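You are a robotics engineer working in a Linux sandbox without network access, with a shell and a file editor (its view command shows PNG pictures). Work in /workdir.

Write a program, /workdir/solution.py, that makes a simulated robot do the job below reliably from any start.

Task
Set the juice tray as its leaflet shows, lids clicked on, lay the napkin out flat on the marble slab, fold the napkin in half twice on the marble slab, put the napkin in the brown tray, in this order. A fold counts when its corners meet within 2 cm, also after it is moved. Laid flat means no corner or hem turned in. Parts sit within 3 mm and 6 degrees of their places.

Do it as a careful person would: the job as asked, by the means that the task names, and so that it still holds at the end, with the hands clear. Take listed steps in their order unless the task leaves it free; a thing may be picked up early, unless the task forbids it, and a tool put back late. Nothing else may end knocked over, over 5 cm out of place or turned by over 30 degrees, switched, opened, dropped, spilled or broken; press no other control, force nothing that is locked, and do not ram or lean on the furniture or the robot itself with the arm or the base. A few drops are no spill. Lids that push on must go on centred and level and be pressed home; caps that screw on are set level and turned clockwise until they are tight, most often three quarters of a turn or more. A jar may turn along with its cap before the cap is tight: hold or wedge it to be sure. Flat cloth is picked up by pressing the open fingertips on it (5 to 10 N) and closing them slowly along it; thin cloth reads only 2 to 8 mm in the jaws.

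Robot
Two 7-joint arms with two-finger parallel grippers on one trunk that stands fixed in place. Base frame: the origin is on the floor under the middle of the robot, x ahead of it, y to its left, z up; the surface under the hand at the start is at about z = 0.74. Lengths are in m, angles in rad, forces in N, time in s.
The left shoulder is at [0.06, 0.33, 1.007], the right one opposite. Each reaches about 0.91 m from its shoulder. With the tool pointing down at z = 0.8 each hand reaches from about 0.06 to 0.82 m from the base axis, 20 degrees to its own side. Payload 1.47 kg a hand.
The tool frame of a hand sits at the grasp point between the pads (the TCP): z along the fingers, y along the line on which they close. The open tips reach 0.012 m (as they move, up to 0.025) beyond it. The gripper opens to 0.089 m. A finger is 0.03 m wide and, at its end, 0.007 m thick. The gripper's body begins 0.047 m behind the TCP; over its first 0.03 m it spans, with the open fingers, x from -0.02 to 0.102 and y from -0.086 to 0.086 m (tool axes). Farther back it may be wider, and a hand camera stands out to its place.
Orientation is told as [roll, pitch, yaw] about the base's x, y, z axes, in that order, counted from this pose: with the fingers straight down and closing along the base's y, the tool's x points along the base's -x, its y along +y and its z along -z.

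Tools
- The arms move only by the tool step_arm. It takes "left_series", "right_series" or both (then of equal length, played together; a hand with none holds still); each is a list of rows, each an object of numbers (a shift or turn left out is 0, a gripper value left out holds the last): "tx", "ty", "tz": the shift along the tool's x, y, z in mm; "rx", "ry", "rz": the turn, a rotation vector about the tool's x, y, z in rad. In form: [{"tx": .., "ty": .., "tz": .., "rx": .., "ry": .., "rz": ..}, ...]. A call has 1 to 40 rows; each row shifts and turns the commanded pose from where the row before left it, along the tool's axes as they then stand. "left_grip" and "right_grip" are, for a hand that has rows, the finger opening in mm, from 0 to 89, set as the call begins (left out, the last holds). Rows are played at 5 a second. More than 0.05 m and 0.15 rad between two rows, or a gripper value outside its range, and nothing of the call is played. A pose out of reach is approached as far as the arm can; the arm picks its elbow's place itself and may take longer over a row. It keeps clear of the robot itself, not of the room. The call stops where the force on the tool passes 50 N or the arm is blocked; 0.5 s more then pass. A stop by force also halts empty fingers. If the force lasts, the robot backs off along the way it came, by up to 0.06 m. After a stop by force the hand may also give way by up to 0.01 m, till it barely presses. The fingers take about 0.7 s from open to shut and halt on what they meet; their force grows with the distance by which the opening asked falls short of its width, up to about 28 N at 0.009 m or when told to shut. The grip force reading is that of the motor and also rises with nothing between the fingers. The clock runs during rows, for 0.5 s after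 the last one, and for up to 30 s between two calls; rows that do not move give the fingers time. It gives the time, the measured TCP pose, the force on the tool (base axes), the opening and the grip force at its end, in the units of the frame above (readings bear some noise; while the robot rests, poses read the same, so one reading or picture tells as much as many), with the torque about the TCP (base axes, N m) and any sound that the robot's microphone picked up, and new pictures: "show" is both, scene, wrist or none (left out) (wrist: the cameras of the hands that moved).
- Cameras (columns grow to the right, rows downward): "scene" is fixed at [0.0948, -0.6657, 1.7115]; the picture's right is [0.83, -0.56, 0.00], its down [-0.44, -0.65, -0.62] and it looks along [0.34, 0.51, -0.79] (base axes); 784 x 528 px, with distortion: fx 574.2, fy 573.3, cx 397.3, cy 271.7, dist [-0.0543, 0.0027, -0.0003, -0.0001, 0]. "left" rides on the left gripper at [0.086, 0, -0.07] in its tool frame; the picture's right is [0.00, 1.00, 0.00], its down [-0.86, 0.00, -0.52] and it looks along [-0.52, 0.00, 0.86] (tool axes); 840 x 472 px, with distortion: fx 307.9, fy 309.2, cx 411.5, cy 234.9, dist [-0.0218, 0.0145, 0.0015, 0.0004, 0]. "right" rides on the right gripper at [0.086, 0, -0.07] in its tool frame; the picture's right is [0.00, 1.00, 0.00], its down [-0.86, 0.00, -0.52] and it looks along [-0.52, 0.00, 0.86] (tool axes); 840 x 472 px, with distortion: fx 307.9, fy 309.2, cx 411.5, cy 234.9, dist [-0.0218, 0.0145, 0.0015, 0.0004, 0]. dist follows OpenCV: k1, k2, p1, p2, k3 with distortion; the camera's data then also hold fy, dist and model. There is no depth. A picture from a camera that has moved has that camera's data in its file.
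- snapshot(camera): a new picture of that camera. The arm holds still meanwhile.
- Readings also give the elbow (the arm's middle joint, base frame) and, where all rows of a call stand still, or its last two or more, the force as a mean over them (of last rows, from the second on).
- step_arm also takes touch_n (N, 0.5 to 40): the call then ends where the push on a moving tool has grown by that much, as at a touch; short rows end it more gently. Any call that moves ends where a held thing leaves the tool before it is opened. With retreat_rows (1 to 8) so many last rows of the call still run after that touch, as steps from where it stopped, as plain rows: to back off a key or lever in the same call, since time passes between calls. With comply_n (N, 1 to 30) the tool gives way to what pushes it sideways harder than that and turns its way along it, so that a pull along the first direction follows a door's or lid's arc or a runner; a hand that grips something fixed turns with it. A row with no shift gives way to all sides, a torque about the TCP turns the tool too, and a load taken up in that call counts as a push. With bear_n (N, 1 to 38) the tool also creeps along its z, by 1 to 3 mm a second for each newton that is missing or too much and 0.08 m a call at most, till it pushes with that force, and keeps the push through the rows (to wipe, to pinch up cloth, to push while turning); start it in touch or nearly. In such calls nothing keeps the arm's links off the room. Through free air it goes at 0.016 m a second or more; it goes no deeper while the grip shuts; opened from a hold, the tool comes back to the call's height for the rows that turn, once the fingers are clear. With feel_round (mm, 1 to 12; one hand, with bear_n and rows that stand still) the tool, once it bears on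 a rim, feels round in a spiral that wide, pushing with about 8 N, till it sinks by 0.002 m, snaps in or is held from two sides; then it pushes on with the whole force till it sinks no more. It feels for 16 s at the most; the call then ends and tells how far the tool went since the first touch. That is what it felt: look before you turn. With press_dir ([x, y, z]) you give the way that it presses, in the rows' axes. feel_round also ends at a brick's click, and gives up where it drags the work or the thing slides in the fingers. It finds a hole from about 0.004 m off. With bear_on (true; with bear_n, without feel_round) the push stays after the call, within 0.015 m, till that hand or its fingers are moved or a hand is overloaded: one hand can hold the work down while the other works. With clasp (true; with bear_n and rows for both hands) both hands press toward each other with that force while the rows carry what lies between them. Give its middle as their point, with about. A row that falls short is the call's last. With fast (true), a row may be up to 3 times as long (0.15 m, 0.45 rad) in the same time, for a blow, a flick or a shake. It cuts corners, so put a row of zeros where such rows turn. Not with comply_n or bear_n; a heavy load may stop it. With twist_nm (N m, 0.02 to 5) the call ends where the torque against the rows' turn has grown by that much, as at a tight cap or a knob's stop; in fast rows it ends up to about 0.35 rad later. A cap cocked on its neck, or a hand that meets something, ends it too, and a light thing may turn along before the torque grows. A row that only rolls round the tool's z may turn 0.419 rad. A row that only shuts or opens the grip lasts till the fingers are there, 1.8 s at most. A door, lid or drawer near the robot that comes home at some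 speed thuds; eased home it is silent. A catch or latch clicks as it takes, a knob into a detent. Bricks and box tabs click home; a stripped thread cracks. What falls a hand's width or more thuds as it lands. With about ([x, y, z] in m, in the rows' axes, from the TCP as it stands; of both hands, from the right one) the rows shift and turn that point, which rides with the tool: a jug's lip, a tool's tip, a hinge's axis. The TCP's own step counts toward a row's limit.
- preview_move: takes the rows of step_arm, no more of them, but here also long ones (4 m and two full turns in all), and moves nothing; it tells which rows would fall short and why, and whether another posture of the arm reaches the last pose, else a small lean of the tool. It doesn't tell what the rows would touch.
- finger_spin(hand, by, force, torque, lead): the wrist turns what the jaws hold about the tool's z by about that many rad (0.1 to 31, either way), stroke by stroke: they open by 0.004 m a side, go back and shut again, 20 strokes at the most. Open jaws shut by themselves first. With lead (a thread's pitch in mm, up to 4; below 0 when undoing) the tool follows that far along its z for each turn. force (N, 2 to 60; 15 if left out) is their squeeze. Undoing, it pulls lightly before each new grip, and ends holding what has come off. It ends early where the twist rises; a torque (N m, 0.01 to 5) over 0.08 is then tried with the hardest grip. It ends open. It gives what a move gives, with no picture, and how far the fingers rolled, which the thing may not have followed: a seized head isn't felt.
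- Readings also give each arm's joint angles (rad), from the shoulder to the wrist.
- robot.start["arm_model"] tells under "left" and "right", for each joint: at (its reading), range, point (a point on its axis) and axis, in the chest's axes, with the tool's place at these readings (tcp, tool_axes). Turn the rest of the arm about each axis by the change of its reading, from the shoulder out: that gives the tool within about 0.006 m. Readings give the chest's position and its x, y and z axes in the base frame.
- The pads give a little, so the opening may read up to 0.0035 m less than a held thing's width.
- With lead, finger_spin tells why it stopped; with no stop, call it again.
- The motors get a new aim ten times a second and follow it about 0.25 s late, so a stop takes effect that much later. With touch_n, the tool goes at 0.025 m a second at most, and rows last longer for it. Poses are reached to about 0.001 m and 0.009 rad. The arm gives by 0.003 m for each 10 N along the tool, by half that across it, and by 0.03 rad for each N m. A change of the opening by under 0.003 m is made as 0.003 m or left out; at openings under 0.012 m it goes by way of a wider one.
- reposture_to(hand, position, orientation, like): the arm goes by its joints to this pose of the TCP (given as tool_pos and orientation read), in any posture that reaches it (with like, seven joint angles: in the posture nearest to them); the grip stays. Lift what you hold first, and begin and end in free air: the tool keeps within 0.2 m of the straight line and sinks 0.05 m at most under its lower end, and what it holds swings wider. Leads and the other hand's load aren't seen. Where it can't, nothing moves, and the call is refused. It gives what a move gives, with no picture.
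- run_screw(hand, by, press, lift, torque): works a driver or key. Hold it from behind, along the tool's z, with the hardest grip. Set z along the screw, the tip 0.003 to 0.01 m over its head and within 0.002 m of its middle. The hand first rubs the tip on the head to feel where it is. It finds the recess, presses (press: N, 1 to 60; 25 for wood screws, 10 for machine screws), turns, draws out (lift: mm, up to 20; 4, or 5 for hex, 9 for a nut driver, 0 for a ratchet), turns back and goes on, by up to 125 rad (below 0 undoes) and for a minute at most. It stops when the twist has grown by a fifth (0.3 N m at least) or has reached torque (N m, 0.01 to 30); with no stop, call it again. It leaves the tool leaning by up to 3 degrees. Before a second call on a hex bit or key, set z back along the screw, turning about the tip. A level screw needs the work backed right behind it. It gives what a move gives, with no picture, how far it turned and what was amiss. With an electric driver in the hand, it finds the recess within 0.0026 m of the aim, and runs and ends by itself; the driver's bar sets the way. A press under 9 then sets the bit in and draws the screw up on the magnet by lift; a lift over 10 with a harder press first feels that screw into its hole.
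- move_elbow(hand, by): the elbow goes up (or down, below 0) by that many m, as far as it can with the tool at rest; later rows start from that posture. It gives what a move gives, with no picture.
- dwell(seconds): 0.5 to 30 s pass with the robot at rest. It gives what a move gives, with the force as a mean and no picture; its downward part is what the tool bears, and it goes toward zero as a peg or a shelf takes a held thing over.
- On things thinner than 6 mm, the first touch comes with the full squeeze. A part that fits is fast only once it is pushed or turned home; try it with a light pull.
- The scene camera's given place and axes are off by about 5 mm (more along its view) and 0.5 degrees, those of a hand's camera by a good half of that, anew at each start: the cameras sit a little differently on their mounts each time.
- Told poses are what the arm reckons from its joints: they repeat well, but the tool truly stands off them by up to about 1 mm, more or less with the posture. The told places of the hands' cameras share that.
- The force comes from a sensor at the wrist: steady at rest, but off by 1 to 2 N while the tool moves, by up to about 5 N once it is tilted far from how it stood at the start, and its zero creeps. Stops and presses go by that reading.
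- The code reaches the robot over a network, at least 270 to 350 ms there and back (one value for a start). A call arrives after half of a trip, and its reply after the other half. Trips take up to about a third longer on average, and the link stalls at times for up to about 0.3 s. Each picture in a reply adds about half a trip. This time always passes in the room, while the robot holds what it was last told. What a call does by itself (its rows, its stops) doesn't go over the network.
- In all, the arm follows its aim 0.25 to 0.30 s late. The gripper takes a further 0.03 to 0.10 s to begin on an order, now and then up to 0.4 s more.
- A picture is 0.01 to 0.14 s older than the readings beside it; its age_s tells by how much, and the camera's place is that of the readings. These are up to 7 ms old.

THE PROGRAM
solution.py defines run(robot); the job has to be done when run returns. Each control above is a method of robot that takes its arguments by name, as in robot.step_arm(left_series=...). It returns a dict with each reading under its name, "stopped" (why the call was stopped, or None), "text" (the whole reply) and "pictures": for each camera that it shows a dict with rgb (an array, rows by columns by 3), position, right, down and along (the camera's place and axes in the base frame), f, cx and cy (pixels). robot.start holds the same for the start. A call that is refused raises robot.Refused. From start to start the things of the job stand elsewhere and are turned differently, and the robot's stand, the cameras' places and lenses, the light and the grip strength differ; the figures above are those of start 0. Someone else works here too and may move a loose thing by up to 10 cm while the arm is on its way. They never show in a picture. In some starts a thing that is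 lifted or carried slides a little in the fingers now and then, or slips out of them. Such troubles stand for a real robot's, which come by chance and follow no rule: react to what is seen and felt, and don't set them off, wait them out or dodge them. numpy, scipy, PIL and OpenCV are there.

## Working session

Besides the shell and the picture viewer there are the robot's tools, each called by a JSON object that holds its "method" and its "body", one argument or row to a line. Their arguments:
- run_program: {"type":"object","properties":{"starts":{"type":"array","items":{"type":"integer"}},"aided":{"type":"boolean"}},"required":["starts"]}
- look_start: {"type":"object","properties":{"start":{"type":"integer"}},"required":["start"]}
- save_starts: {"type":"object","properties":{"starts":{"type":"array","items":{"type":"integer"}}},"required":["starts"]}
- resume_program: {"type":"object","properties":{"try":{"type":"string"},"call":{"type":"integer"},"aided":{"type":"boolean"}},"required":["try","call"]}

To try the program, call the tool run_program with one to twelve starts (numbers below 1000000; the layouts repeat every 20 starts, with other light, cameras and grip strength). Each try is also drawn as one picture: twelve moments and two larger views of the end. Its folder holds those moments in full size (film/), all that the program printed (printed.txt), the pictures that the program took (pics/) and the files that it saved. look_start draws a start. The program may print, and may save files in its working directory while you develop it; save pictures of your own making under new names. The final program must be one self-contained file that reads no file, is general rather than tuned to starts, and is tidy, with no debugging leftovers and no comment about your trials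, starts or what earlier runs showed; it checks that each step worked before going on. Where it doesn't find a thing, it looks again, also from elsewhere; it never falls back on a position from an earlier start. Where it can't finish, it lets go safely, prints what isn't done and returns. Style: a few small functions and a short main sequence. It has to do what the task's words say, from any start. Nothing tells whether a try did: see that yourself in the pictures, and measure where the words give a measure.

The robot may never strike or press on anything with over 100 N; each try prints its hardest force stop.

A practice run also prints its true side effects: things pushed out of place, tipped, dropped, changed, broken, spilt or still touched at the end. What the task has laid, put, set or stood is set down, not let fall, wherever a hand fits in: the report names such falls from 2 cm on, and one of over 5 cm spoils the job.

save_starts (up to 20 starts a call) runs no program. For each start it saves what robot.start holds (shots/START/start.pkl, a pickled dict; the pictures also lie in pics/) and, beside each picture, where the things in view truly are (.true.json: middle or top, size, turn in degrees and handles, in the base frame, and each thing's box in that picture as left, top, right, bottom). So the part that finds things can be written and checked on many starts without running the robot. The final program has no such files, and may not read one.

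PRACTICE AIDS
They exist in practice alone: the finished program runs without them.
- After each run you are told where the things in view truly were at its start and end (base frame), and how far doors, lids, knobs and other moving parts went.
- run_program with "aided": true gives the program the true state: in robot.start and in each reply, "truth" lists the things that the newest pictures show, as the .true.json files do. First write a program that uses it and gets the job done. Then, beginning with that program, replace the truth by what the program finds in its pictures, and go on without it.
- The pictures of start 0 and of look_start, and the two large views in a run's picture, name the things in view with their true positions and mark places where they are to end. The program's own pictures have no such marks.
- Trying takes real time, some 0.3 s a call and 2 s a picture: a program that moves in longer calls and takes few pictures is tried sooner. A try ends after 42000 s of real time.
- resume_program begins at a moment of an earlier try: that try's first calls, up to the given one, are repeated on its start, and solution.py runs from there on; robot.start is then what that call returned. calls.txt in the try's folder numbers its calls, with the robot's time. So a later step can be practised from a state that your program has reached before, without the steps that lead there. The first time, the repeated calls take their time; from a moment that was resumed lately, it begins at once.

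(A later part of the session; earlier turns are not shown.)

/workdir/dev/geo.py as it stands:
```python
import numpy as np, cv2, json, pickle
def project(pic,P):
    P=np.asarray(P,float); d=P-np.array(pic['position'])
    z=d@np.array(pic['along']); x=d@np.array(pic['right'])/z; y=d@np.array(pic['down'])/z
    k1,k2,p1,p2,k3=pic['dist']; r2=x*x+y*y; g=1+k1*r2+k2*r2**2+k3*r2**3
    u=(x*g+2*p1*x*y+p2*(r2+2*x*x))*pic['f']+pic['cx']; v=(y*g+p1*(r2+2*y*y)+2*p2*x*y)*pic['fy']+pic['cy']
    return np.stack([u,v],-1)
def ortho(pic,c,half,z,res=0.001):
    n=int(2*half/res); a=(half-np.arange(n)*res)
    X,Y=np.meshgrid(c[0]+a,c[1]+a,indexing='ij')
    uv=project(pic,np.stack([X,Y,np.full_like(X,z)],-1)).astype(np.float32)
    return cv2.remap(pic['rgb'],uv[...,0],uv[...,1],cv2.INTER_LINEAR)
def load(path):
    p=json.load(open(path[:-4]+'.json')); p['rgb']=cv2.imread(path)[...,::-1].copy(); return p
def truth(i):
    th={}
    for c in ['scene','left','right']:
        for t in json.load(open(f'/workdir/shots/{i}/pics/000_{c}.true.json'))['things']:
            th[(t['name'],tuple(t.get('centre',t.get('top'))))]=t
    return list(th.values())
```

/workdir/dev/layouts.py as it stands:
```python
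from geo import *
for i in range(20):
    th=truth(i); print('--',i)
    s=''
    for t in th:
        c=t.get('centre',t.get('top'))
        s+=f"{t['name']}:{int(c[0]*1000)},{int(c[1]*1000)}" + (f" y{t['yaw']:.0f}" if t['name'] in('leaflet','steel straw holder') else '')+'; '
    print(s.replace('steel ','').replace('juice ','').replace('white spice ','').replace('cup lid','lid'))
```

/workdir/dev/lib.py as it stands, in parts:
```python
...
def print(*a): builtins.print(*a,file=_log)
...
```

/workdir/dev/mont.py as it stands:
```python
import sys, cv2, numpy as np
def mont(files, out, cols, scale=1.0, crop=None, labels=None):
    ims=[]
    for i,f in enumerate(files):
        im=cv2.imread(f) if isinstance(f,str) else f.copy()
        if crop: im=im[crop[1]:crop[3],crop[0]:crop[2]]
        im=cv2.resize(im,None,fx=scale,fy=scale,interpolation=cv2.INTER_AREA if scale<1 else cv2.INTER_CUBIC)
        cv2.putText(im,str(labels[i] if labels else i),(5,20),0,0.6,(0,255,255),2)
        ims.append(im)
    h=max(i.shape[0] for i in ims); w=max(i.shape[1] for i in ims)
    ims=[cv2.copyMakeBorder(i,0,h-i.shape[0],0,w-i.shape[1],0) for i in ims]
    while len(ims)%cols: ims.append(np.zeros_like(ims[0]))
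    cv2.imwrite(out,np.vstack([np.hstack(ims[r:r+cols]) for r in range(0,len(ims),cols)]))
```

```bash
cd /workdir; cat dev/core.py; echo ------; cat dev/calib.py; echo -----; cat dev/dbg.py
```

```text
import cv2
import numpy as np
from scipy import ndimage
from scipy.optimize import least_squares
from scipy.spatial.transform import Rotation

TABLE = 0.74
TIP = 0.025                       # nearly shut fingertips beyond the TCP
SHOULDER = {"left": np.array([0.06, 0.33]), "right": np.array([0.06, -0.33])}
FINGERS_DOWN = np.diag([-1.0, 1.0, -1.0])


class Trouble(Exception):
    """A step that could not be done."""


# ---------------------------------------------------------------- geometry

def vec(*values):
    return np.array(values, float)


def at(xy, z):
    return vec(xy[0], xy[1], z)


def unit(v):
    return v / np.linalg.norm(v)


def heading(v):
    return np.arctan2(v[1], v[0])


def towards(angle):
    return vec(np.cos(angle), np.sin(angle))


def wrap(angle):
    return (angle + np.pi) % (2 * np.pi) - np.pi


def turned(rotvec):
    return Rotation.from_rotvec(rotvec).as_matrix()


def frame(yaw, lean=(0, 0)):
    """Tool axes for a yaw, with the fingers leaning along the level vector lean (rad)."""
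    return turned([lean[1], -lean[0], 0]) @ turned([0, 0, yaw]) @ FINGERS_DOWN


def yaw_and_lean(axes):
    sideways = np.linalg.norm(axes[:2, 2])
    lean = axes[:2, 2] * np.arctan2(sideways, -axes[2, 2]) / max(sideways, 1e-9)
    return heading(-(turned([-lean[1], lean[0], 0]) @ axes)[:, 0]), lean


def wrist_turn(hand, position, yaw):
    """The yaw counted from the arm's own direction; the wrist cannot pass through 0."""
    return (yaw - heading(position[:2] - SHOULDER[hand])) % (2 * np.pi)


class View:
    """A hand camera's picture, with its told pose corrected by fix (shift, rotation vector)."""

    def __init__(self, picture, fix):
        told = np.array([picture["right"], picture["down"], picture["along"]]).T
        self.picture, self.rgb = picture, picture["rgb"]
        self.origin = np.array(picture["position"]) + told @ fix[:3]
        self.axes = told @ turned(fix[3:])
        self.lens = np.array([[picture["f"], 0, picture["cx"]], [0, picture["fy"], picture["cy"]], [0, 0, 1]])
        self.dist = np.array(picture["dist"], float)

    def pixels(self, points):
        local = (np.asarray(points) - self.origin) @ self.axes
        x, y = np.moveaxis(local[..., :2] / np.maximum(local[..., 2:], 1e-3), -1, 0)
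        k1, k2, p1, p2, k3 = self.dist
        r2 = np.minimum(x * x + y * y, 4.0)
        gain = 1 + r2 * (k1 + r2 * (k2 + r2 * k3))
        bent = np.stack([x * gain + 2 * p1 * x * y + p2 * (r2 + 2 * x * x),
                         y * gain + 2 * p2 * x * y + p1 * (r2 + 2 * y * y)], -1)
        return bent * np.diag(self.lens)[:2] + self.lens[:2, 2]

    def rays(self, pixels):
        flat = cv2.undistortPoints(np.array(pixels, float).reshape(-1, 1, 2), self.lens, self.dist)[:, 0]
        return np.c_[flat, np.ones(len(flat))] @ self.axes.T

    def on_plane(self, pixels, z):
        rays = self.rays(pixels)
        return self.origin[:2] + rays[:, :2] * ((z - self.origin[2]) / rays[:, 2:])

    def sample(self, image, points):
        uv = self.pixels(points).astype(np.float32)
        return cv2.remap(image, uv[..., 0], uv[..., 1], cv2.INTER_LINEAR)


class Grid:
    """A level square of cells; rows run along x and columns along y."""

    def __init__(self, centre, half, z, cell=0.001):
        self.corner, self.cell, self.z = np.array(centre[:2]) - half, cell, z
        count = int(2 * half / cell)
        self.points = self.place(np.stack(np.meshgrid(np.arange(count), np.arange(count)), -1))

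    def place(self, column_row):
        xy = self.corner + np.asarray(column_row, float)[..., ::-1] * self.cell
        return np.concatenate([xy, np.full(xy.shape[:-1] + (1,), self.z)], -1)


# ---------------------------------------------------------------- the robot

class Rig:
    """Keeps the commanded pose and the camera correction of both hands."""

    def __init__(self, robot):
        self.robot, self.state = robot, robot.start
        self.aim = {hand: self.pose(hand) for hand in SHOULDER}
        self.fix = {hand: np.zeros(6) for hand in SHOULDER}

    def pose(self, hand):
        axes = Rotation.from_euler("xyz", self.state[hand + "_orientation"]).as_matrix() @ FINGERS_DOWN
        return np.array(self.state[hand + "_tool_pos"]), axes

    def width(self, hand):
        return self.state[hand + "_grip_width"]

    def force(self, hand):
        return np.array(self.state[hand + "_force"])

    def rows(self, paths, step):
        """Cuts the hands' ways into rows of equal number."""
        rows = {hand: [] for hand in paths}
        now = {hand: self.aim[hand] for hand in paths}
        for goals in zip(*paths.values()):
            legs = {hand: (position - now[hand][0], Rotation.from_matrix(now[hand][1].T @ axes).as_rotvec())
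                    for hand, (position, axes) in zip(paths, goals)}
            count = int(max(max(np.linalg.norm(shift) / step, np.linalg.norm(turn) / 0.14)
                            for shift, turn in legs.values()) - 1e-6) + 1
            for hand, (shift, turn) in legs.items():
                for i in range(count):
                    local = (now[hand][1] @ turned(turn * i / count)).T @ shift
                    values = np.r_[local * 1000, turn] / count
                    rows[hand].append(dict(zip(("tx", "ty", "tz", "rx", "ry", "rz"), values.tolist())))
            now = dict(zip(paths, goals))
        return rows

    def move(self, paths, grip=None, step=0.045, hold=0, **options):
        """Leads hands through lists of (position, axes); tells whether they got to the end."""
        rows = {hand: series + [{"tx": 0.0}] * hold for hand, series in self.rows(paths, step).items()}
        grips = {} if grip is None else {hand + "_grip": float(np.clip(grip * 1000, 0, 89)) for hand in paths}
        for first in range(0, len(next(iter(rows.values()))), 40):
            series = {hand + "_series": rows[hand][first:first + 40] for hand in paths}
            self.state = self.robot.step_arm(**series, **grips, **options)
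            cut = self.state["stopped"] or any("out of reach" in key for key in self.state)
            if cut:
                break
        for hand, path in paths.items():
            self.aim[hand] = self.pose(hand) if cut else path[-1]
            if options and not cut:
                self.aim[hand] = self.pose(hand)[0], path[-1][1]
        return not cut

    def shift(self, hands, by=(0, 0, 0), **options):
        return self.move({hand: [(self.aim[hand][0] + by, self.aim[hand][1])] for hand in hands}, **options)

    def way(self, hand, position, yaw, lean=(0, 0), count=12):
        """A straight way on which the wrist turns the way round that its joint allows."""
        start, axes = self.aim[hand]
        start_yaw, start_lean = yaw_and_lean(axes)
        turns = wrist_turn(hand, start, start_yaw), wrist_turn(hand, position, yaw)
        poses = []
        for s in np.linspace(0, 1, count + 1)[1:]:
            here = start + s * (position - start)
            here_yaw = heading(here[:2] - SHOULDER[hand]) + turns[0] + s * (turns[1] - turns[0])
            poses.append((here, frame(here_yaw, start_lean + s * (np.array(lean) - start_lean))))
        return poses

    def go(self, hand, position, yaw, lean=(0, 0), **options):
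        return self.move({hand: self.way(hand, position, yaw, lean, 4)}, **options)

    def look(self, hand):
        return View(self.robot.snapshot(camera=hand)["pictures"][hand], self.fix[hand])
------
from core import *

def steep_cells(view, grid, limit=0.85):
    """Cells of a grid that the view shows from well above."""
    u, v = np.moveaxis(view.pixels(grid.points), -1, 0)
    height, width = view.rgb.shape[:2]
    off = np.linalg.norm(grid.points[..., :2] - view.origin[:2], axis=-1)
    return (u > 2) & (u < width - 3) & (v > 2) & (v < 0.6 * height) & (off < np.tan(limit) * (view.origin[2] - grid.z))

def veins(view, grid):
    """The marble's pattern seen from straight above, and where it is seen."""
    top = view.sample(view.rgb, grid.points).astype(np.float32) + 1
    grey = np.log(top.mean(-1))
    pale = (top.min(-1) > 0.72 * top.max(-1)) & (top.mean(-1) > 50) & steep_cells(view, grid)
    pattern = cv2.GaussianBlur(grey, (0, 0), 1.3) - cv2.GaussianBlur(grey, (0, 0), 6)
    return np.clip(128 + 900 * pattern, 0, 255).astype(np.uint8), ndimage.binary_erosion(pale, iterations=14)

def fit_camera(pictures, centre):
    """The correction of a camera's mount that makes several pictures of the marble agree."""
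    fix, grid = np.zeros(6), Grid(centre, 0.22, TABLE)
    for _ in range(3):
        views = [View(picture, fix) for picture in pictures]
        maps = [veins(view, grid) for view in views]
        pairs = []
        for i, j in zip(*np.triu_indices(len(views), 1)):
            (first, seen), (second, also) = maps[i], maps[j]
            spots = cv2.goodFeaturesToTrack(first, 120, 0.03, 9, mask=(seen & also).astype(np.uint8), blockSize=11)
            if spots is None:
                continue
            found, good, _ = cv2.calcOpticalFlowPyrLK(first, second, spots, None, winSize=(31, 31), maxLevel=2)
            back = cv2.calcOpticalFlowPyrLK(second, first, found, None, winSize=(31, 31), maxLevel=2)[0]
            good = (good[:, 0] == 1) & (np.linalg.norm(back - spots, axis=-1)[:, 0] < 0.5)
            if good.any():
                pairs.append((i, j, views[i].pixels(grid.place(spots[good, 0])), views[j].pixels(grid.place(found[good, 0]))))

        def misfit(trial):
            views = [View(picture, trial) for picture in pictures]
            gaps = [(views[i].on_plane(a, TABLE) - views[j].on_plane(b, TABLE)).ravel() for i, j, a, b in pairs]
            return np.concatenate(gaps + [trial * vec(0.05, 0.05, 0.05, 0.02, 0.02, 0.02)]) * 1000

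        result = least_squares(misfit, fix, loss="soft_l1", f_scale=0.4, x_scale=0.003)
        fix = result.x
        print(len(result.fun), np.median(abs(result.fun)).round(2), np.round(fix*1000,2))
    return fix
-----
import builtins, time, os, json, pickle, numpy as np, cv2
import core
from core import *
np.set_printoptions(precision=4,suppress=True,linewidth=200)
_log=open('log.txt','a',buffering=1)
def log(*a): builtins.print(*a,file=_log)
def mm(v,d=0):
    v=np.round(np.array(v,float)*1000,d)
    return str((v.astype(int) if d==0 else v).tolist()).replace(' ','')
def variant(tag):
    k=0
    while True:
        try: os.mkdir(f'/tmp/var_{tag}_{k}'); log('VARIANT',k); return k
        except FileExistsError: k+=1
class Spy:
    """wraps robot: logs calls, keeps truth"""
    def __init__(s,robot,verbose=True):
        s.r=robot; s.start=robot.start; s.Refused=robot.Refused; s.n=0; s.t0=time.time(); s.truth={}; s.keep(robot.start); s.verbose=verbose; s.tag=''; s.np=0; s.last=robot.start
    def keep(s,st):
        if st.get('truth'):
            names={t['name'] for t in st['truth']}
            for n in names: s.truth[n]=[t for t in st['truth'] if t['name']==n]
    def __getattr__(s,name):
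        f=getattr(s.r,name)
        def call(**kw):
            st=f(**kw); s.n+=1; s.keep(st)
            if name=='snapshot':
                s.np+=1; p=st['pictures'][kw['camera']]; fn=f"p{s.np:02d}_{kw['camera'][0]}{s.tag}"
                pickle.dump({**p,'rgb':cv2.imencode('.jpg',p['rgb'][...,::-1],[1,97])[1],'truth':st.get('truth')},open(fn+'.pkl','wb'))
                if s.verbose: log(f'[{s.n}] pic',fn)
            elif 'time' in st:
                s.last=st
                hs=[h for h in ('left','right') if h+'_series' in kw or kw.get('hand')==h]
                o=f"[{s.n}] t={st['time']:.0f} "+' '.join(f"{k}={v}" for k,v in kw.items() if not k.endswith('_series') and not k.endswith('_grip'))
                for h in hs: o+=f" |{h[0]} {mm(st[h+'_tool_pos'])} F{np.round(st[h+'_force'],1).tolist()} w{st[h+'_grip_width']*1000:.1f} g{st[h+'_grasp_force']:.0f}"
                ex={k:v for k,v in st.items() if k not in ('text','truth','pictures','time','stopped') and not k.startswith(('left_','right_','chest','left joints','right joints','stopped in'))}
                if s.verbose or ex or (st['stopped'] and 'touch_n' not in kw): log(o,(st['stopped'] or '')[:70],str(ex)[:160] if ex else '',f'W{time.time()-s.t0:.0f}')
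            return st
        return call
    def nap(s,tag=''):
        n=s.truth['napkin'][0]; log('   napkin',tag,mm(n['own_corners']),'open',n['lies_open'],'top',n['top_z']); return np.array(n['own_corners'])
def loadpic(fn):
    p=pickle.load(open(fn,'rb')); p['rgb']=cv2.imdecode(p['rgb'],1)[...,::-1].copy(); return p
```

```bash
cd /workdir; cat dev/cl.py; echo ------; cat solution.py; echo -----; cat dev/pv.py; cat dev/last.sh
```

```text
from dbg import *
BOTH=('left','right')
def reaching(hand, tip, yaw, lean=(0, 0)):
    """The pose that puts the fingertips there, leaning out or in as far as the arm needs."""
    out = unit(tip[:2] - SHOULDER[hand])
    for extra in sorted(np.arange(-0.5, 1.0, 0.025), key=abs):
        axes = frame(yaw, np.array(lean) + extra * out)
        wrist = tip - 0.289 * axes[:, 2] - at(SHOULDER[hand], 1.007)
        if np.linalg.norm(wrist) < 0.69 and np.linalg.norm(wrist[:2]) > 0.215:
            break
    return tip - TIP * axes[:, 2], axes
def tip_of(rig,h): return rig.aim[h][0]+TIP*rig.aim[h][1][:,2]
def stt(rig,hs): return ' '.join(f"{h[0]}:w{rig.width(h)*1000:.1f},g{rig.state[h+'_grasp_force']:.0f},z{rig.pose(h)[0][2]*1000:.0f},F{rig.force(h)[2]:.1f}" for h in hs)+f" t{rig.state['time']:.1f}"
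def reach_of_tips(w): return 0.025-0.013*(max(w-0.02,0)/0.069)**2.2
def pinch(rig,tg,w=0.05,f=8,lift=0.02,mid=0.0045,z=0.0):
    """tg: hand -> (xy,yaw); hands are above already"""
    low=TABLE+z+0.006-(0.025-reach_of_tips(w))
    rig.move({h:[reaching(h,at(p,low+0.03),y),reaching(h,at(p,low),y)] for h,(p,y) in tg.items()},grip=w)
    rig.shift(tg,hold=3,bear_n=f); o=stt(rig,tg)
    weak=list(tg)
    for k in range(3):
        rig.shift(weak,grip=mid if k==0 else max(rig.width(h) for h in weak)+0.004,bear_n=f if k==0 else 3,hold=2); o+=' | '+stt(rig,weak)
        rig.shift(weak,grip=0,hold=1); o+=' | '+stt(rig,weak)
        weak=[h for h in tg if rig.state[h+'_grasp_force']<15 or rig.width(h)>0.008]
        if not weak: break
    rig.shift(tg,(0,0,lift),step=0.01); log(f'[{rig.robot.n}] pinch',w,f,o,'|',stt(rig,tg))
    for h in tg: rig.aim[h]=(rig.pose(h)[0],rig.aim[h][1])
    return [rig.width(h) for h in tg]
def above(rig,h,p,yaw,z=0.12,**kw):
    P,R=reaching(h,at(p,TABLE+z),yaw); rig.go(h,P,yaw,yaw_and_lean(R)[1],**kw)
def toplook(rig,spy,S,tag=''):
    rig.go('left',at(S[:2]+vec(0.0,-0.05),TABLE+0.2),4.71,(0,0.35),grip=0.089); spy.tag='_'+tag; v=rig.look('left'); spy.tag=''; spy.nap(tag); return v

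def gaps(c,tag):
    d=lambda i,j: mm(c[i,:2]-c[j,:2])
    log('   gaps',tag,'0-3',d(0,3),'1-2',d(1,2),'0-1',d(0,1),'3-2',d(3,2),'max',mm(max(np.linalg.norm(a-b) for a in c for b in c)))
def drag(rig,tg,f=3,step=0.01):
    """tg: hand -> (xy, yaw, shift xy)"""
    rig.move({h:[reaching(h,at(p,TABLE+0.04),y),reaching(h,at(p,TABLE+0.005),y)] for h,(p,y,d) in tg.items()},grip=0.02)
    rig.shift(tg,hold=5,bear_n=f); o=stt(rig,tg)
    rig.move({h:[(rig.aim[h][0]+at(d,0),rig.aim[h][1])] for h,(p,y,d) in tg.items()},step=step,bear_n=f)
    log('drag',o,'|',stt(rig,tg),[rig.force(h) for h in tg])
    rig.shift(tg,(0,0,0.04))
def lowest(axes,w): return 0.015*abs(axes[2,0])+(w/2+0.007)*abs(axes[2,1])
def fold1(rig,spy,S,c,w=0.06,f=8,inset=0.028,xr=None,dx=0):
    L=(c[0]+c[3])/2; Rr=(c[1]+c[2])/2; u=unit(L-Rr); L=L-inset*u+vec(dx,0); Rr=Rr+inset*u+vec(dx,0); a=heading(u); half=np.linalg.norm(L-Rr)/2
    above(rig,'left',L,a+np.pi,0.06); above(rig,'right',Rr,a,0.06)
    pinch(rig,{'left':(L,a+np.pi),'right':(Rr,a)},w,f)
    X=np.clip(0.36,S[0]-0.14,S[0])+w/2; H=0.1435-w/2
    def hem(x,h,lean=0): return {'left':reaching('left',vec(x,S[1]+half,TABLE+h),4.712,(lean,0)),'right':reaching('right',vec(x,S[1]-half,TABLE+h),1.571,(lean,0))}
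    def path(pts):
        ps=[hem(*q) for q in pts]; return {h:[q[h] for q in ps] for h in BOTH}
    rig.move(path([(L[0],H+0.02),(X+0.2,H+0.025)]),step=0.025,hold=3); gaps(spy.nap(),'hang')
    rig.move(path([(X+0.18,H,0),(X+0.14,H-0.018,0.05),(X+0.09,H-0.035,0.15),(X+0.04,0.045,0.35),(X,0.014,0.55)]),step=0.02)
    rig.shift(BOTH,grip=0.02,hold=1)
    rig.move(path([(X-0.035,0.032,0.55),(X-0.035,0.1,0.3)]),step=0.02)
    above(rig,'right',S+vec(-0.1,-0.4),1.57,0.22)
    toplook(rig,spy,S,'fold1'); c=spy.nap(); gaps(c,'fold1'); log('call',spy.n); return c[:,:2]
def fold2(rig,spy,S,c,w=0.07,f=8,dy=0,dx=-0.066,edge=False):
    h='left'; L=(c[0]+c[3])/2; Rr=(c[1]+c[2])/2; u=unit(L-Rr); a=heading(u)+np.pi/2
    p=(L+Rr)/2+dx*vec(u[1],-u[0])+dy*u
    above(rig,h,p,a,0.06); pinch(rig,{h:(p,a)},w,f,z=0.003)
    Y=S[1]-0.08+w/2; H=0.1435-w/2
    P=lambda y,z,l=0: reaching(h,vec(p[0],y,TABLE+z),3.1416,(0,l))
    rig.move({h:[P(p[1],H+0.05)]},step=0.025,hold=3); gaps(spy.nap(),'hang'); log(stt(rig,[h]))
    if edge:
        E=S[1]+0.24
        rig.move({h:[P(E+0.07,H+0.05),P(E+0.07,0.045),P(E-0.05,0.04,0.3),P(Y+0.03,0.035,0.4),P(Y,0.016,0.45)]},step=0.025)
    else:
        rig.move({h:[P(Y+0.25,H+0.05)]},step=0.025,hold=3)
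        rig.move({h:[P(Y+0.22,H+0.015),P(Y+0.16,H-0.015,0.05),P(Y+0.09,H-0.04,0.15),P(Y+0.04,0.04,0.35),P(Y,0.016,0.45)]},step=0.02)
    gaps(spy.nap(),'laid')
    rig.shift([h],grip=0.02,hold=1)
    rig.move({h:[P(Y-0.035,0.05,0.4),P(Y-0.035,0.1,0.2)]},step=0.02)
    toplook(rig,spy,S,'fold2'); c=spy.nap(); gaps(c,'fold2'); log('call',spy.n); return c[:,:2]

def transfer(rig,spy,S,c,mode,w=0.055,f=8,IN=0.042):
    h='left'; T=S+vec(0.08,-0.31); C=c.mean(0); F=TABLE+0.006
    if mode=='corner':
        d=unit(vec(1,1)); p=C-IN*d; a=2.356
        above(rig,h,p,a,0.06); pinch(rig,{h:(p,a)},w,f,z=0.005)
        H=0.193-IN-w/2+0.005
        P=lambda s,z,l=0: reaching(h,at(T+s*d,F+z),a,l*-d)
        rig.move({h:[reaching(h,at(p,TABLE+H+0.05),a),P(-0.11,H+0.04)]},step=0.025,hold=3); gaps(spy.nap(),'hang')
        e=0.097-IN
        rig.move({h:[P(-0.1,H+0.005),P(-0.06,H-0.02),P(-0.02,H-0.05),P(e,0.03)]},step=0.02); gaps(spy.nap(),'laid')
        rig.shift([h],at(0.02*d,0),grip=0.05,step=0.01)
    else:
        p=C+{'centre':vec(-0.068,-0.068),'side':vec(-0.03,-0.068)}[mode]; a=3.1416
        above(rig,h,p,a,0.06); pinch(rig,{h:(p,a)},w,f,z=0.005)
        q=T+p-C+0.068
        rig.move({h:[reaching(h,at(p,TABLE+0.14),a),reaching(h,at(q+vec(-0.06*(mode=='side'),0),TABLE+0.14),a)]},step=0.025,hold=3); gaps(spy.nap(),'hang')
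        rig.move({h:[reaching(h,at(q+vec(-0.05*(mode=='side'),0),F+0.09),a),reaching(h,at(q,F+0.015),a)]},step=0.015)
        rig.shift([h],grip=0.06,hold=2)
    rig.shift([h],(0,0,0.08))
    rig.go(h,at(T+vec(-0.08,0.05),TABLE+0.18),4.71,(0.2,0),grip=0.089); rig.look(h); gaps(spy.nap(),'tray')
------
import sys; sys.path.insert(0,'/workdir/dev')
from cl import *
def run(robot):
    spy=Spy(robot,False); rig=Rig(spy)
    S=np.array(spy.truth['marble slab'][0]['top'])[:2]; c=spy.nap()[:,:2]
    k=variant('a31')
    if k<2:
        c=fold2(rig,spy,S,c,**[{'dx':-0.025},{'dx':-0.03,'w':0.055}][k])
        transfer(rig,spy,S,c,['corner','centre'][k])
    else: transfer(rig,spy,S,c,'side')
-----
# pv.py RUNGLOB PICGLOB cols scale  -> m1.png of pkl pictures
import sys,glob,pickle,cv2
from mont import mont
fs=[]
for r in sys.argv[1].split(','):
  for d in sorted(glob.glob('/workdir/runs/'+r+'*')):
    for g in sys.argv[2].split(','): fs+=sorted(glob.glob(d+'/'+g+'*.pkl'))
ims=[cv2.imdecode(pickle.load(open(f,'rb'))['rgb'],1) for f in fs]
mont(ims,'/workdir/dev/m1.png',int(sys.argv[3]),float(sys.argv[4]),labels=[f.split('/')[3]+' '+f.split('/')[4][:-4] for f in fs])
#!/bin/bash
cd /workdir; date; for d in $(ls -dtr runs/* | tail -${1:-1}); do echo $d $(tail -1 $d/calls.txt); cut -c1-${2:-230} $d/log.txt; done
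```

View /workdir/start0/pics/000_scene.png

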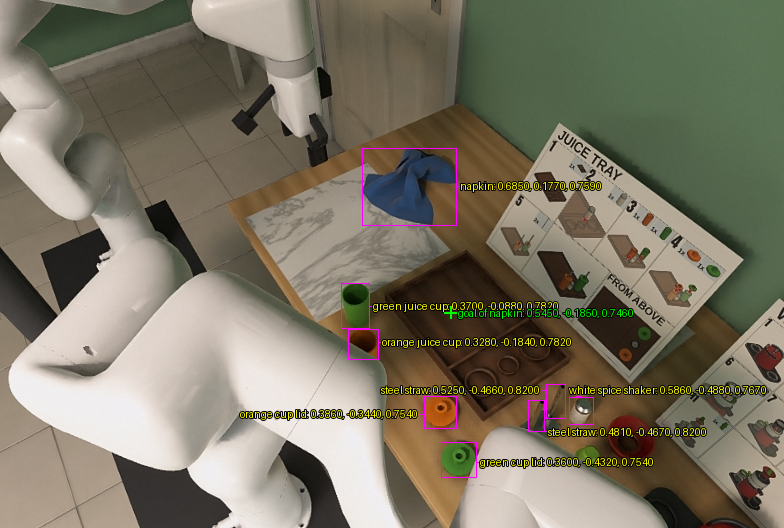

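```bash
cd /workdir/dev; python layouts.py | cut -c1-260; python pv.py 014_start0,014_start3 p05,p06 2 0.9; python - <<'E'
import json
t=json.load(open([f for f in __import__('glob').glob('/workdir/shots/0/pics/*scene*.true.json')][0]))
for x in (t if isinstance(t,list) else t.get('things',t)): print(json.dumps(x)[:420])
E
```

```text
-- 0
shaker:586,-488; green cup:370,-88; straw:481,-467; orange cup:328,-184; straw:525,-466; green lid:360,-432; orange lid:386,-344; napkin:685,177; marble slab:465,125; brown tray:545,-185; clear shot beaker:355,-607; clear juicing bowl:380,-750; black pulp beak
-- 1
shaker:394,-280; green cup:380,45; straw:456,-309; orange cup:398,-60; straw:496,-329; green lid:326,-241; orange lid:342,-150; napkin:705,302; marble slab:465,275; brown tray:545,-35; brown tray:545,-90; straw holder:476,-319 y-117; black pulp beaker:355,-372
-- 2
shaker:531,-290; green cup:402,-131; straw:618,-294; orange cup:400,89; straw:661,-303; green lid:428,-217; orange lid:401,-297; napkin:708,332; marble slab:515,275; brown tray:595,-35; clear juicing bowl:430,-600; white wiper cage:420,-755; clear shot beaker:
-- 3
shaker:444,-357; green cup:329,44; straw:551,-393; orange cup:312,-68; straw:594,-383; green lid:319,-308; orange lid:317,-189; napkin:658,247; marble slab:415,225; brown tray:495,-85; brown tray:495,-140; green pusher:470,-460; black pulp beaker:305,-422; str
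-- 4
shaker:335,-130; green cup:336,22; straw:505,-371; orange cup:308,-255; straw:544,-351; green lid:352,-345; orange lid:385,-253; napkin:600,241; marble slab:465,225; brown tray:545,-85; clear juicing bowl:380,-650; clear shot beaker:355,-507; orange shaft seal
-- 5
shaker:465,-314; green cup:388,86; straw:527,-324; orange cup:345,-16; straw:571,-321; green lid:356,-298; orange lid:373,-116; napkin:665,306; marble slab:465,275; brown tray:545,-35; brown tray:545,-90; black pulp beaker:355,-372; straw holder:549,-322 y-87;
-- 6
shaker:387,-349; green cup:298,41; straw:494,-344; orange cup:289,-81; straw:536,-358; green lid:294,-329; orange lid:327,-218; napkin:586,253; marble slab:415,225; brown tray:495,-85; straw holder:515,-351 y-109; leaflet:763,-162 y-101; brown tray:495,-140; g
-- 7
shaker:487,-423; green cup:209,-42; straw:387,-398; orange cup:252,-136; straw:431,-392; green lid:287,-329; orange lid:235,-245; napkin:519,201; marble slab:365,175; brown tray:445,-135; brown tray:445,-190; straw holder:409,-395 y-82; leaflet:707,-221 y-83; 
-- 8
shaker:615,-302; green cup:361,-9; straw:512,-303; orange cup:327,-109; straw:555,-312; green lid:323,-262; orange lid:434,-326; napkin:651,337; marble slab:465,275; brown tray:545,-35; black pulp beaker:355,-372; straw holder:534,-308 y-102; green froth sieve
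-- 9
shaker:299,-192; green cup:357,44; straw:559,-375; orange cup:331,-77; straw:602,-364; green lid:387,-289; orange lid:374,-182; napkin:702,231; marble slab:465,225; brown tray:545,-85; brown tray:545,-140; straw holder:581,-369 y-76; green pusher:520,-460; bla
-- 10
shaker:614,-407; green cup:427,-7; straw:504,-430; orange cup:336,-54; straw:546,-416; green lid:423,-333; orange lid:404,-236; napkin:723,229; marble slab:515,175; brown tray:595,-135; clear shot beaker:405,-557; clear juicing bowl:430,-700; black pulp beaker
-- 11
shaker:728,-390; green cup:361,-50; straw:497,-417; orange cup:378,-154; straw:541,-419; green lid:378,-333; orange lid:353,-236; napkin:641,227; marble slab:465,175; brown tray:545,-135; brown tray:545,-190; straw holder:519,-418 y-94; black pulp beaker:355,-
-- 12
shaker:356,-357; green cup:335,39; straw:445,-330; orange cup:334,-77; straw:486,-348; green lid:354,-274; orange lid:330,-191; napkin:638,246; marble slab:465,225; brown tray:515,-64; straw holder:466,-339 y-114; brown tray:516,-119; black pulp beaker:355,-42
-- 13
shaker:440,-410; green cup:353,-19; straw:564,-398; orange cup:343,-107; straw:606,-408; green lid:344,-377; orange lid:351,-260; napkin:664,198; marble slab:465,175; brown tray:545,-135; brown tray:545,-190; straw holder:585,-403 y-103; black pulp beaker:355,
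-- 14
shaker:311,-286; green cup:276,44; straw:489,-339; orange cup:262,-50; straw:531,-325; green lid:217,-261; orange lid:267,-149; napkin:585,291; marble slab:365,275; brown tray:445,-35; leaflet:723,-54 y-81; straw holder:510,-332 y-71; brown tray:445,-90; red f
-- 15
shaker:505,-441; green cup:383,-34; straw:601,-429; orange cup:399,-115; straw:645,-423; green lid:423,-346; orange lid:414,-206; napkin:783,226; marble slab:515,175; brown tray:595,-135; clear shot beaker:405,-557; clear juicing bowl:430,-700; black pulp beak
-- 16
shaker:440,-212; green cup:398,44; straw:576,-383; orange cup:415,-127; straw:620,-380; green lid:423,-334; orange lid:371,-208; napkin:693,266; marble slab:515,225; brown tray:595,-85; brown tray:595,-140; black pulp beaker:405,-422; straw holder:598,-382 y-8
-- 17
shaker:563,-330; green cup:329,16; straw:421,-375; orange cup:291,-68; straw:465,-380; green lid:280,-319; orange lid:292,-170; napkin:570,245; marble slab:415,225; brown tray:495,-85; straw holder:443,-378 y-96; brown tray:495,-140; green pusher:470,-460; gre
-- 18
shaker:394,-340; green cup:386,-20; straw:623,-357; orange cup:323,-103; straw:665,-344; green lid:370,-275; orange lid:380,-187; napkin:673,250; marble slab:465,225; brown tray:545,-85; clear juicing bowl:380,-650; clear shot beaker:355,-507; white wiper cage
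-- 19
shaker:657,-392; green cup:288,44; straw:436,-344; orange cup:318,-83; straw:473,-368; green lid:315,-275; orange lid:285,-178; napkin:655,256; marble slab:415,225; brown tray:495,-85; brown tray:495,-140; straw holder:455,-356 y-123; green pusher:470,-460; bl
{"name": "white spice shaker", "centre": [0.586, -0.488, 0.767], "size": [0.03, 0.03, 0.054], "yaw": -118.0, "tilt": 0, "foot_top_z": [0.74, 0.794], "box": [569, 397, 593, 424]}
{"name": "green juice cup", "centre": [0.37, -0.088, 0.782], "size": [0.054, 0.054, 0.085], "yaw": 124.0, "tilt": 0, "foot_top_z": [0.74, 0.825], "box": [341, 283, 369, 328]}
{"name": "steel straw", "centre": [0.481, -0.467, 0.82], "size": [0.008, 0.008, 0.145], "yaw": -89.0, "tilt": 0, "foot_top_z": [0.748, 0.893], "box": [528, 400, 544, 431]}
{"name": "orange juice cup", "centre": [0.328, -0.184, 0.782], "size": [0.054, 0.054, 0.085], "yaw": -84.0, "tilt": 0, "foot_top_z": [0.74, 0.825], "box": [348, 329, 378, 359]}
{"name": "steel straw", "centre": [0.525, -0.466, 0.82], "size": [0.008, 0.008, 0.145], "yaw": -89.0, "tilt": 0, "foot_top_z": [0.748, 0.893], "box": [546, 384, 565, 418]}
{"name": "green cup lid", "centre": [0.36, -0.432, 0.754], "size": [0.058, 0.058, 0.028], "yaw": -97.0, "tilt": 0, "foot_top_z": [0.74, 0.768], "box": [441, 442, 476, 477]}
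{"name": "orange cup lid", "centre": [0.386, -0.344, 0.754], "size": [0.058, 0.058, 0.028], "yaw": 5.0, "tilt": 0, "foot_top_z": [0.74, 0.768], "box": [424, 396, 456, 428]}
{"name": "napkin", "centre": [0.685, 0.177, 0.759], "corners": [[0.567, 0.216, 0.746], [0.644, 0.035, 0.741], [0.79, 0.143, 0.745], [0.746, 0.246, 0.766]], "top_z": 0.801, "own_corners": [[0.785, 0.207, 0.744], [0.773, 0.114, 0.741], [0.644, 0.035, 0.741], [0.612, 0.262, 0.741]], "lies_open": 0.4, "box": [362, 148, 456, 225]}
{"name": "marble slab", "top": [0.465, 0.125, 0.74], "size": [0.34, 0.33], "yaw": -90.0}
{"name": "brown tray", "top": [0.545, -0.185, 0.746], "size": [0.196, 0.196], "yaw": -90.0}
{"name": "clear shot beaker", "centre": [0.355, -0.607, 0.767], "size": [0.054, 0.054, 0.055], "yaw": -90.0, "tilt": 0, "foot_top_z": [0.74, 0.795]}
{"name": "clear juicing bowl", "centre": [0.38, -0.75, 0.767], "size": [0.166, 0.09, 0.055], "yaw": -90.0, "tilt": 0, "foot_top_z": [0.74, 0.795]}
{"name": "black pulp beaker", "centre": [0.355, -0.522, 0.767], "size": [0.054, 0.054, 0.055], "yaw": -90.0, "tilt": 0, "foot_top_z": [0.74, 0.795]}
{"name": "orange shaft seal", "centre": [0.455, -0.635, 0.746], "size": [0.029, 0.029, 0.013], "yaw": -90.0, "tilt": 0, "foot_top_z": [0.74, 0.753]}
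{"name": "green froth sieve", "centre": [0.44, -0.555, 0.752], "size": [0.056, 0.056, 0.025], "yaw": -90.0, "tilt": 0, "foot_top_z": [0.74, 0.765]}
{"name": "white wiper cage", "centre": [0.37, -0.905, 0.771], "size": [0.082, 0.082, 0.062], "yaw": -70.0, "tilt": 0, "foot_top_z": [0.74, 0.802]}
```

View /workdir/dev/m1.png

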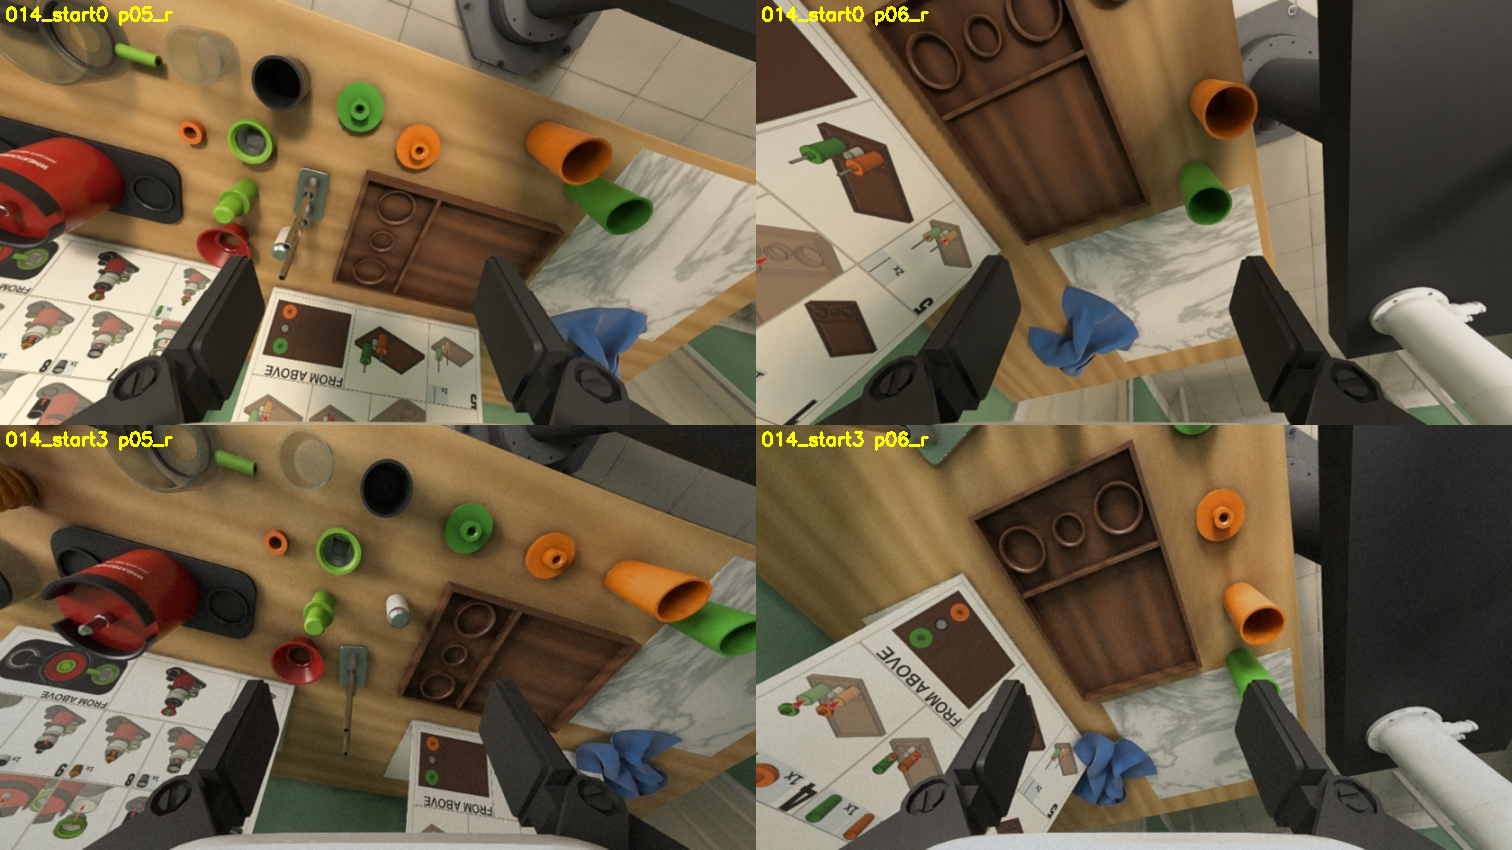

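```bash
cd /workdir; for r in 026 027 028 029 030 031 032 033; do echo == $r; grep -E "VARIANT|gaps|napkin (fold|laid)|pinch" runs/${r}_start0/log.txt | cut -c1-210 | awk '!s[$0]++'; done
```

```text
== 026
[9] pinch 0.06 8 l:w60.5,g2,z764,F8.6 r:w59.9,g2,z763,F7.9 t97.4 | l:w5.1,g4,z768,F6.7 r:w5.1,g2,z767,F7.3 t100.4 | l:w5.1,g4,z768,F6.9 r:w1.9,g28,z767,F6.9 t106.5 | l:w4.9,g2,z767,F3.3 t107.9 | l:w1.9,g28,z767
   gaps hang 0-3 [11,4] 1-2 [10,-4] 0-1 [1,277] 3-2 [0,269] max 277
   napkin fold1 [[507,264,742],[509,-12,741],[499,-10,741],[506,260,741]] open 0.52 top 0.754
   gaps fold1 0-3 [1,4] 1-2 [10,-2] 0-1 [-2,276] 3-2 [7,270] max 276
[26] pinch 0.065 8 l:w65.9,g3,z762,F10.5 t138.0 | l:w6.7,g5,z767,F8.7 t140.8 | l:w6.7,g5,z767,F8.7 t146.9 | l:w6.5,g5,z768,F2.6 t148.3 | l:w6.5,g4,z768,F2.7 t154.4 | l:w6.5,g4,z768,F4.5 t156.1 | l:w6.5,g5,z768,
   gaps hang 0-3 [6,1] 1-2 [-12,-52] 0-1 [24,76] 3-2 [6,23] max 83
   napkin fold2 [[506,180,741],[440,88,741],[482,212,743],[500,182,741]] open 0.25 top 0.77
   gaps fold2 0-3 [6,-2] 1-2 [-42,-124] 0-1 [66,92] 3-2 [18,-30] max 131
== 027
VARIANT 0
[8] pinch 0.07 8 l:w71.3,g3,z761,F10.5 t138.0 | l:w4.1,g11,z767,F6.6 t141.0 | l:w4.1,g10,z767,F6.5 t147.1 | l:w8.4,g0,z768,F2.7 t148.5 | l:w3.5,g19,z767,F2.9 t150.0 | l:w3.5,g19,z787,F0.1 t151.2
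   gaps hang 0-3 [13,11] 1-2 [7,-21] 0-1 [21,49] 3-2 [15,17] max 58
   gaps laid 0-3 [10,-6] 1-2 [16,-50] 0-1 [14,13] 3-2 [20,-31] max 52
   napkin fold2 [[513,181,742],[499,167,741],[483,217,741],[503,187,741]] open 0.26 top 0.775
   gaps fold2 0-3 [10,-6] 1-2 [16,-50] 0-1 [14,14] 3-2 [20,-30] max 52
== 028
VARIANT 1
[8] pinch 0.07 8 l:w70.7,g3,z761,F9.3 t138.1 | l:w5.1,g4,z767,F8.7 t141.1 | l:w5.1,g4,z767,F8.7 t147.2 | l:w8.4,g0,z768,F2.6 t148.6 | l:w3.5,g18,z767,F3.0 t150.1 | l:w3.5,g18,z787,F0.0 t151.3
   gaps hang 0-3 [10,12] 1-2 [-18,-6] 0-1 [44,42] 3-2 [16,24] max 61
   gaps laid 0-3 [6,-3] 1-2 [-11,-46] 0-1 [41,10] 3-2 [24,-33] max 47
   napkin fold2 [[508,185,741],[466,173,741],[477,220,742],[502,188,741]] open 0.25 top 0.775
   gaps fold2 0-3 [6,-3] 1-2 [-11,-47] 0-1 [42,12] 3-2 [25,-32] max 48
== 029
VARIANT 2
[6] pinch 0.07 8 l:w71.3,g3,z761,F11.0 t138.2 | l:w4.3,g12,z767,F7.4 t141.3 | l:w3.5,g28,z767,F7.2 t142.6 | l:w3.5,g28,z784,F-0.1 t143.8
   gaps hang 0-3 [19,9] 1-2 [13,-2] 0-1 [55,36] 3-2 [49,25] max 87
   gaps laid 0-3 [15,-9] 1-2 [11,-35] 0-1 [59,6] 3-2 [55,-20] max 76
   napkin fold2 [[502,186,741],[443,179,741],[432,214,741],[487,195,741]] open 0.28 top 0.776
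   gaps fold2 0-3 [15,-9] 1-2 [11,-35] 0-1 [59,7] 3-2 [55,-19] max 75
== 030
VARIANT 3
[6] pinch 0.07 8 l:w71.3,g3,z761,F10.0 t138.0 | l:w4.1,g2,z768,F7.3 t141.6 | l:w2.7,g28,z767,F8.0 t143.0 | l:w2.7,g28,z784,F0.0 t144.3
   gaps hang 0-3 [-3,3] 1-2 [-17,-28] 0-1 [8,57] 3-2 [-6,26] max 58
   gaps laid 0-3 [-1,-1] 1-2 [-17,0] 0-1 [12,5] 3-2 [-4,6] max 17
   napkin fold2 [[525,175,743],[512,170,741],[529,170,742],[525,176,742]] open 0.25 top 0.773
   gaps fold2 0-3 [0,-1] 1-2 [-17,0] 0-1 [13,5] 3-2 [-4,6] max 17
== 031
VARIANT 0
[8] pinch 0.07 8 l:w70.7,g2,z761,F7.9 t138.1 | l:w4.1,g5,z768,F8.0 t142.1 | l:w4.1,g4,z768,F7.9 t148.2 | l:w7.6,g0,z768,F4.0 t149.8 | l:w3.2,g27,z768,F3.5 t151.2 | l:w3.2,g28,z786,F-0.3 t152.5
   gaps hang 0-3 [7,5] 1-2 [-29,-48] 0-1 [6,65] 3-2 [-30,12] max 66
   gaps laid 0-3 [6,-1] 1-2 [-5,-18] 0-1 [-14,24] 3-2 [-25,7] max 32
   napkin fold2 [[520,178,747],[535,155,741],[540,173,742],[515,179,746]] open 0.27 top 0.766
   gaps fold2 0-3 [5,-1] 1-2 [-5,-18] 0-1 [-15,23] 3-2 [-25,6] max 32
[21] pinch 0.055 8 l:w55.6,g2,z765,F8.5 t177.8 | l:w5.9,g6,z769,F7.7 t181.2 | l:w4.3,g28,z769,F8.2 t182.7 | l:w4.1,g28,z785,F-0.2 t184.0
   gaps hang 0-3 [1,-9] 1-2 [-14,2] 0-1 [-4,-16] 3-2 [-19,-5] max 44
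   gaps laid 0-3 [2,-9] 1-2 [-14,3] 0-1 [-3,-17] 3-2 [-19,-5] max 44
   gaps tray 0-3 [3,-11] 1-2 [-22,-10] 0-1 [-29,-11] 3-2 [-54,-10] max 56
== 032
VARIANT 1
[6] pinch 0.055 8 l:w55.6,g2,z764,F8.9 t138.0 | l:w4.9,g2,z768,F8.5 t140.6 | l:w2.4,g28,z768,F6.6 t142.1 | l:w2.4,g28,z784,F-0.1 t143.3
   gaps hang 0-3 [28,18] 1-2 [12,3] 0-1 [8,28] 3-2 [-8,13] max 37
   gaps laid 0-3 [3,6] 1-2 [12,-18] 0-1 [-5,31] 3-2 [4,7] max 31
   napkin fold2 [[523,187,742],[529,157,741],[517,175,741],[521,183,741]] open 0.27 top 0.774
   gaps fold2 0-3 [2,4] 1-2 [12,-18] 0-1 [-6,30] 3-2 [4,8] max 31
[21] pinch 0.055 8 l:w55.9,g1,z765,F9.8 t167.4 | l:w4.1,g5,z768,F8.2 t170.0 | l:w4.1,g5,z768,F8.1 t176.1 | l:w7.6,g0,z769,F2.9 t177.5 | l:w2.7,g21,z768,F4.3 t179.0 | l:w2.7,g20,z787,F0.2 t180.2
   gaps hang 0-3 [11,10] 1-2 [5,-7] 0-1 [-1,-17] 3-2 [-7,-34] max 86
   gaps tray 0-3 [14,33] 1-2 [5,-5] 0-1 [-16,-23] 3-2 [-25,-61] max 66
== 033
VARIANT 2
[10] pinch 0.055 8 l:w55.1,g2,z766,F8.6 t175.0 | l:w11.1,g22,z770,F8.3 t177.6 | l:w11.1,g22,z770,F8.3 t178.9 | l:w14.3,g4,z770,F2.9 t180.3 | l:w9.7,g27,z770,F3.3 t181.8 | l:w14.9,g3,z770,F3.1 t183.2 | l:w10.0,g
   gaps hang 0-3 [40,-76] 1-2 [-8,-19] 0-1 [42,-51] 3-2 [-6,6] max 152
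   gaps tray 0-3 [46,-65] 1-2 [-7,-19] 0-1 [46,-37] 3-2 [-7,9] max 80
```

```bash
cd /workdir/dev; python pv.py 026_start0,030_start0,031_start0,032_start0 'p*fold' 2 0.9; ls ../runs/030_start0 ../runs/030_start0/pics ../runs/030_start0/film
```

```text
../runs/030_start0:
calls.txt
film
film.png
log.txt
p01_r.pkl
p02_l_fold2.pkl
pics
printed.txt
solution.py

../runs/030_start0/film:
00_131s.png
01_131s.png
02_142s.png
03_142s.png
04_142s.png
05_150s.png
06_150s.png
07_162s.png
08_162s.png
09_162s.png
10_169s.png
11_169s.png

../runs/030_start0/pics:
079_left.json
079_left.png
090_right.json
090_right.png
098_left.json
098_left.png
```

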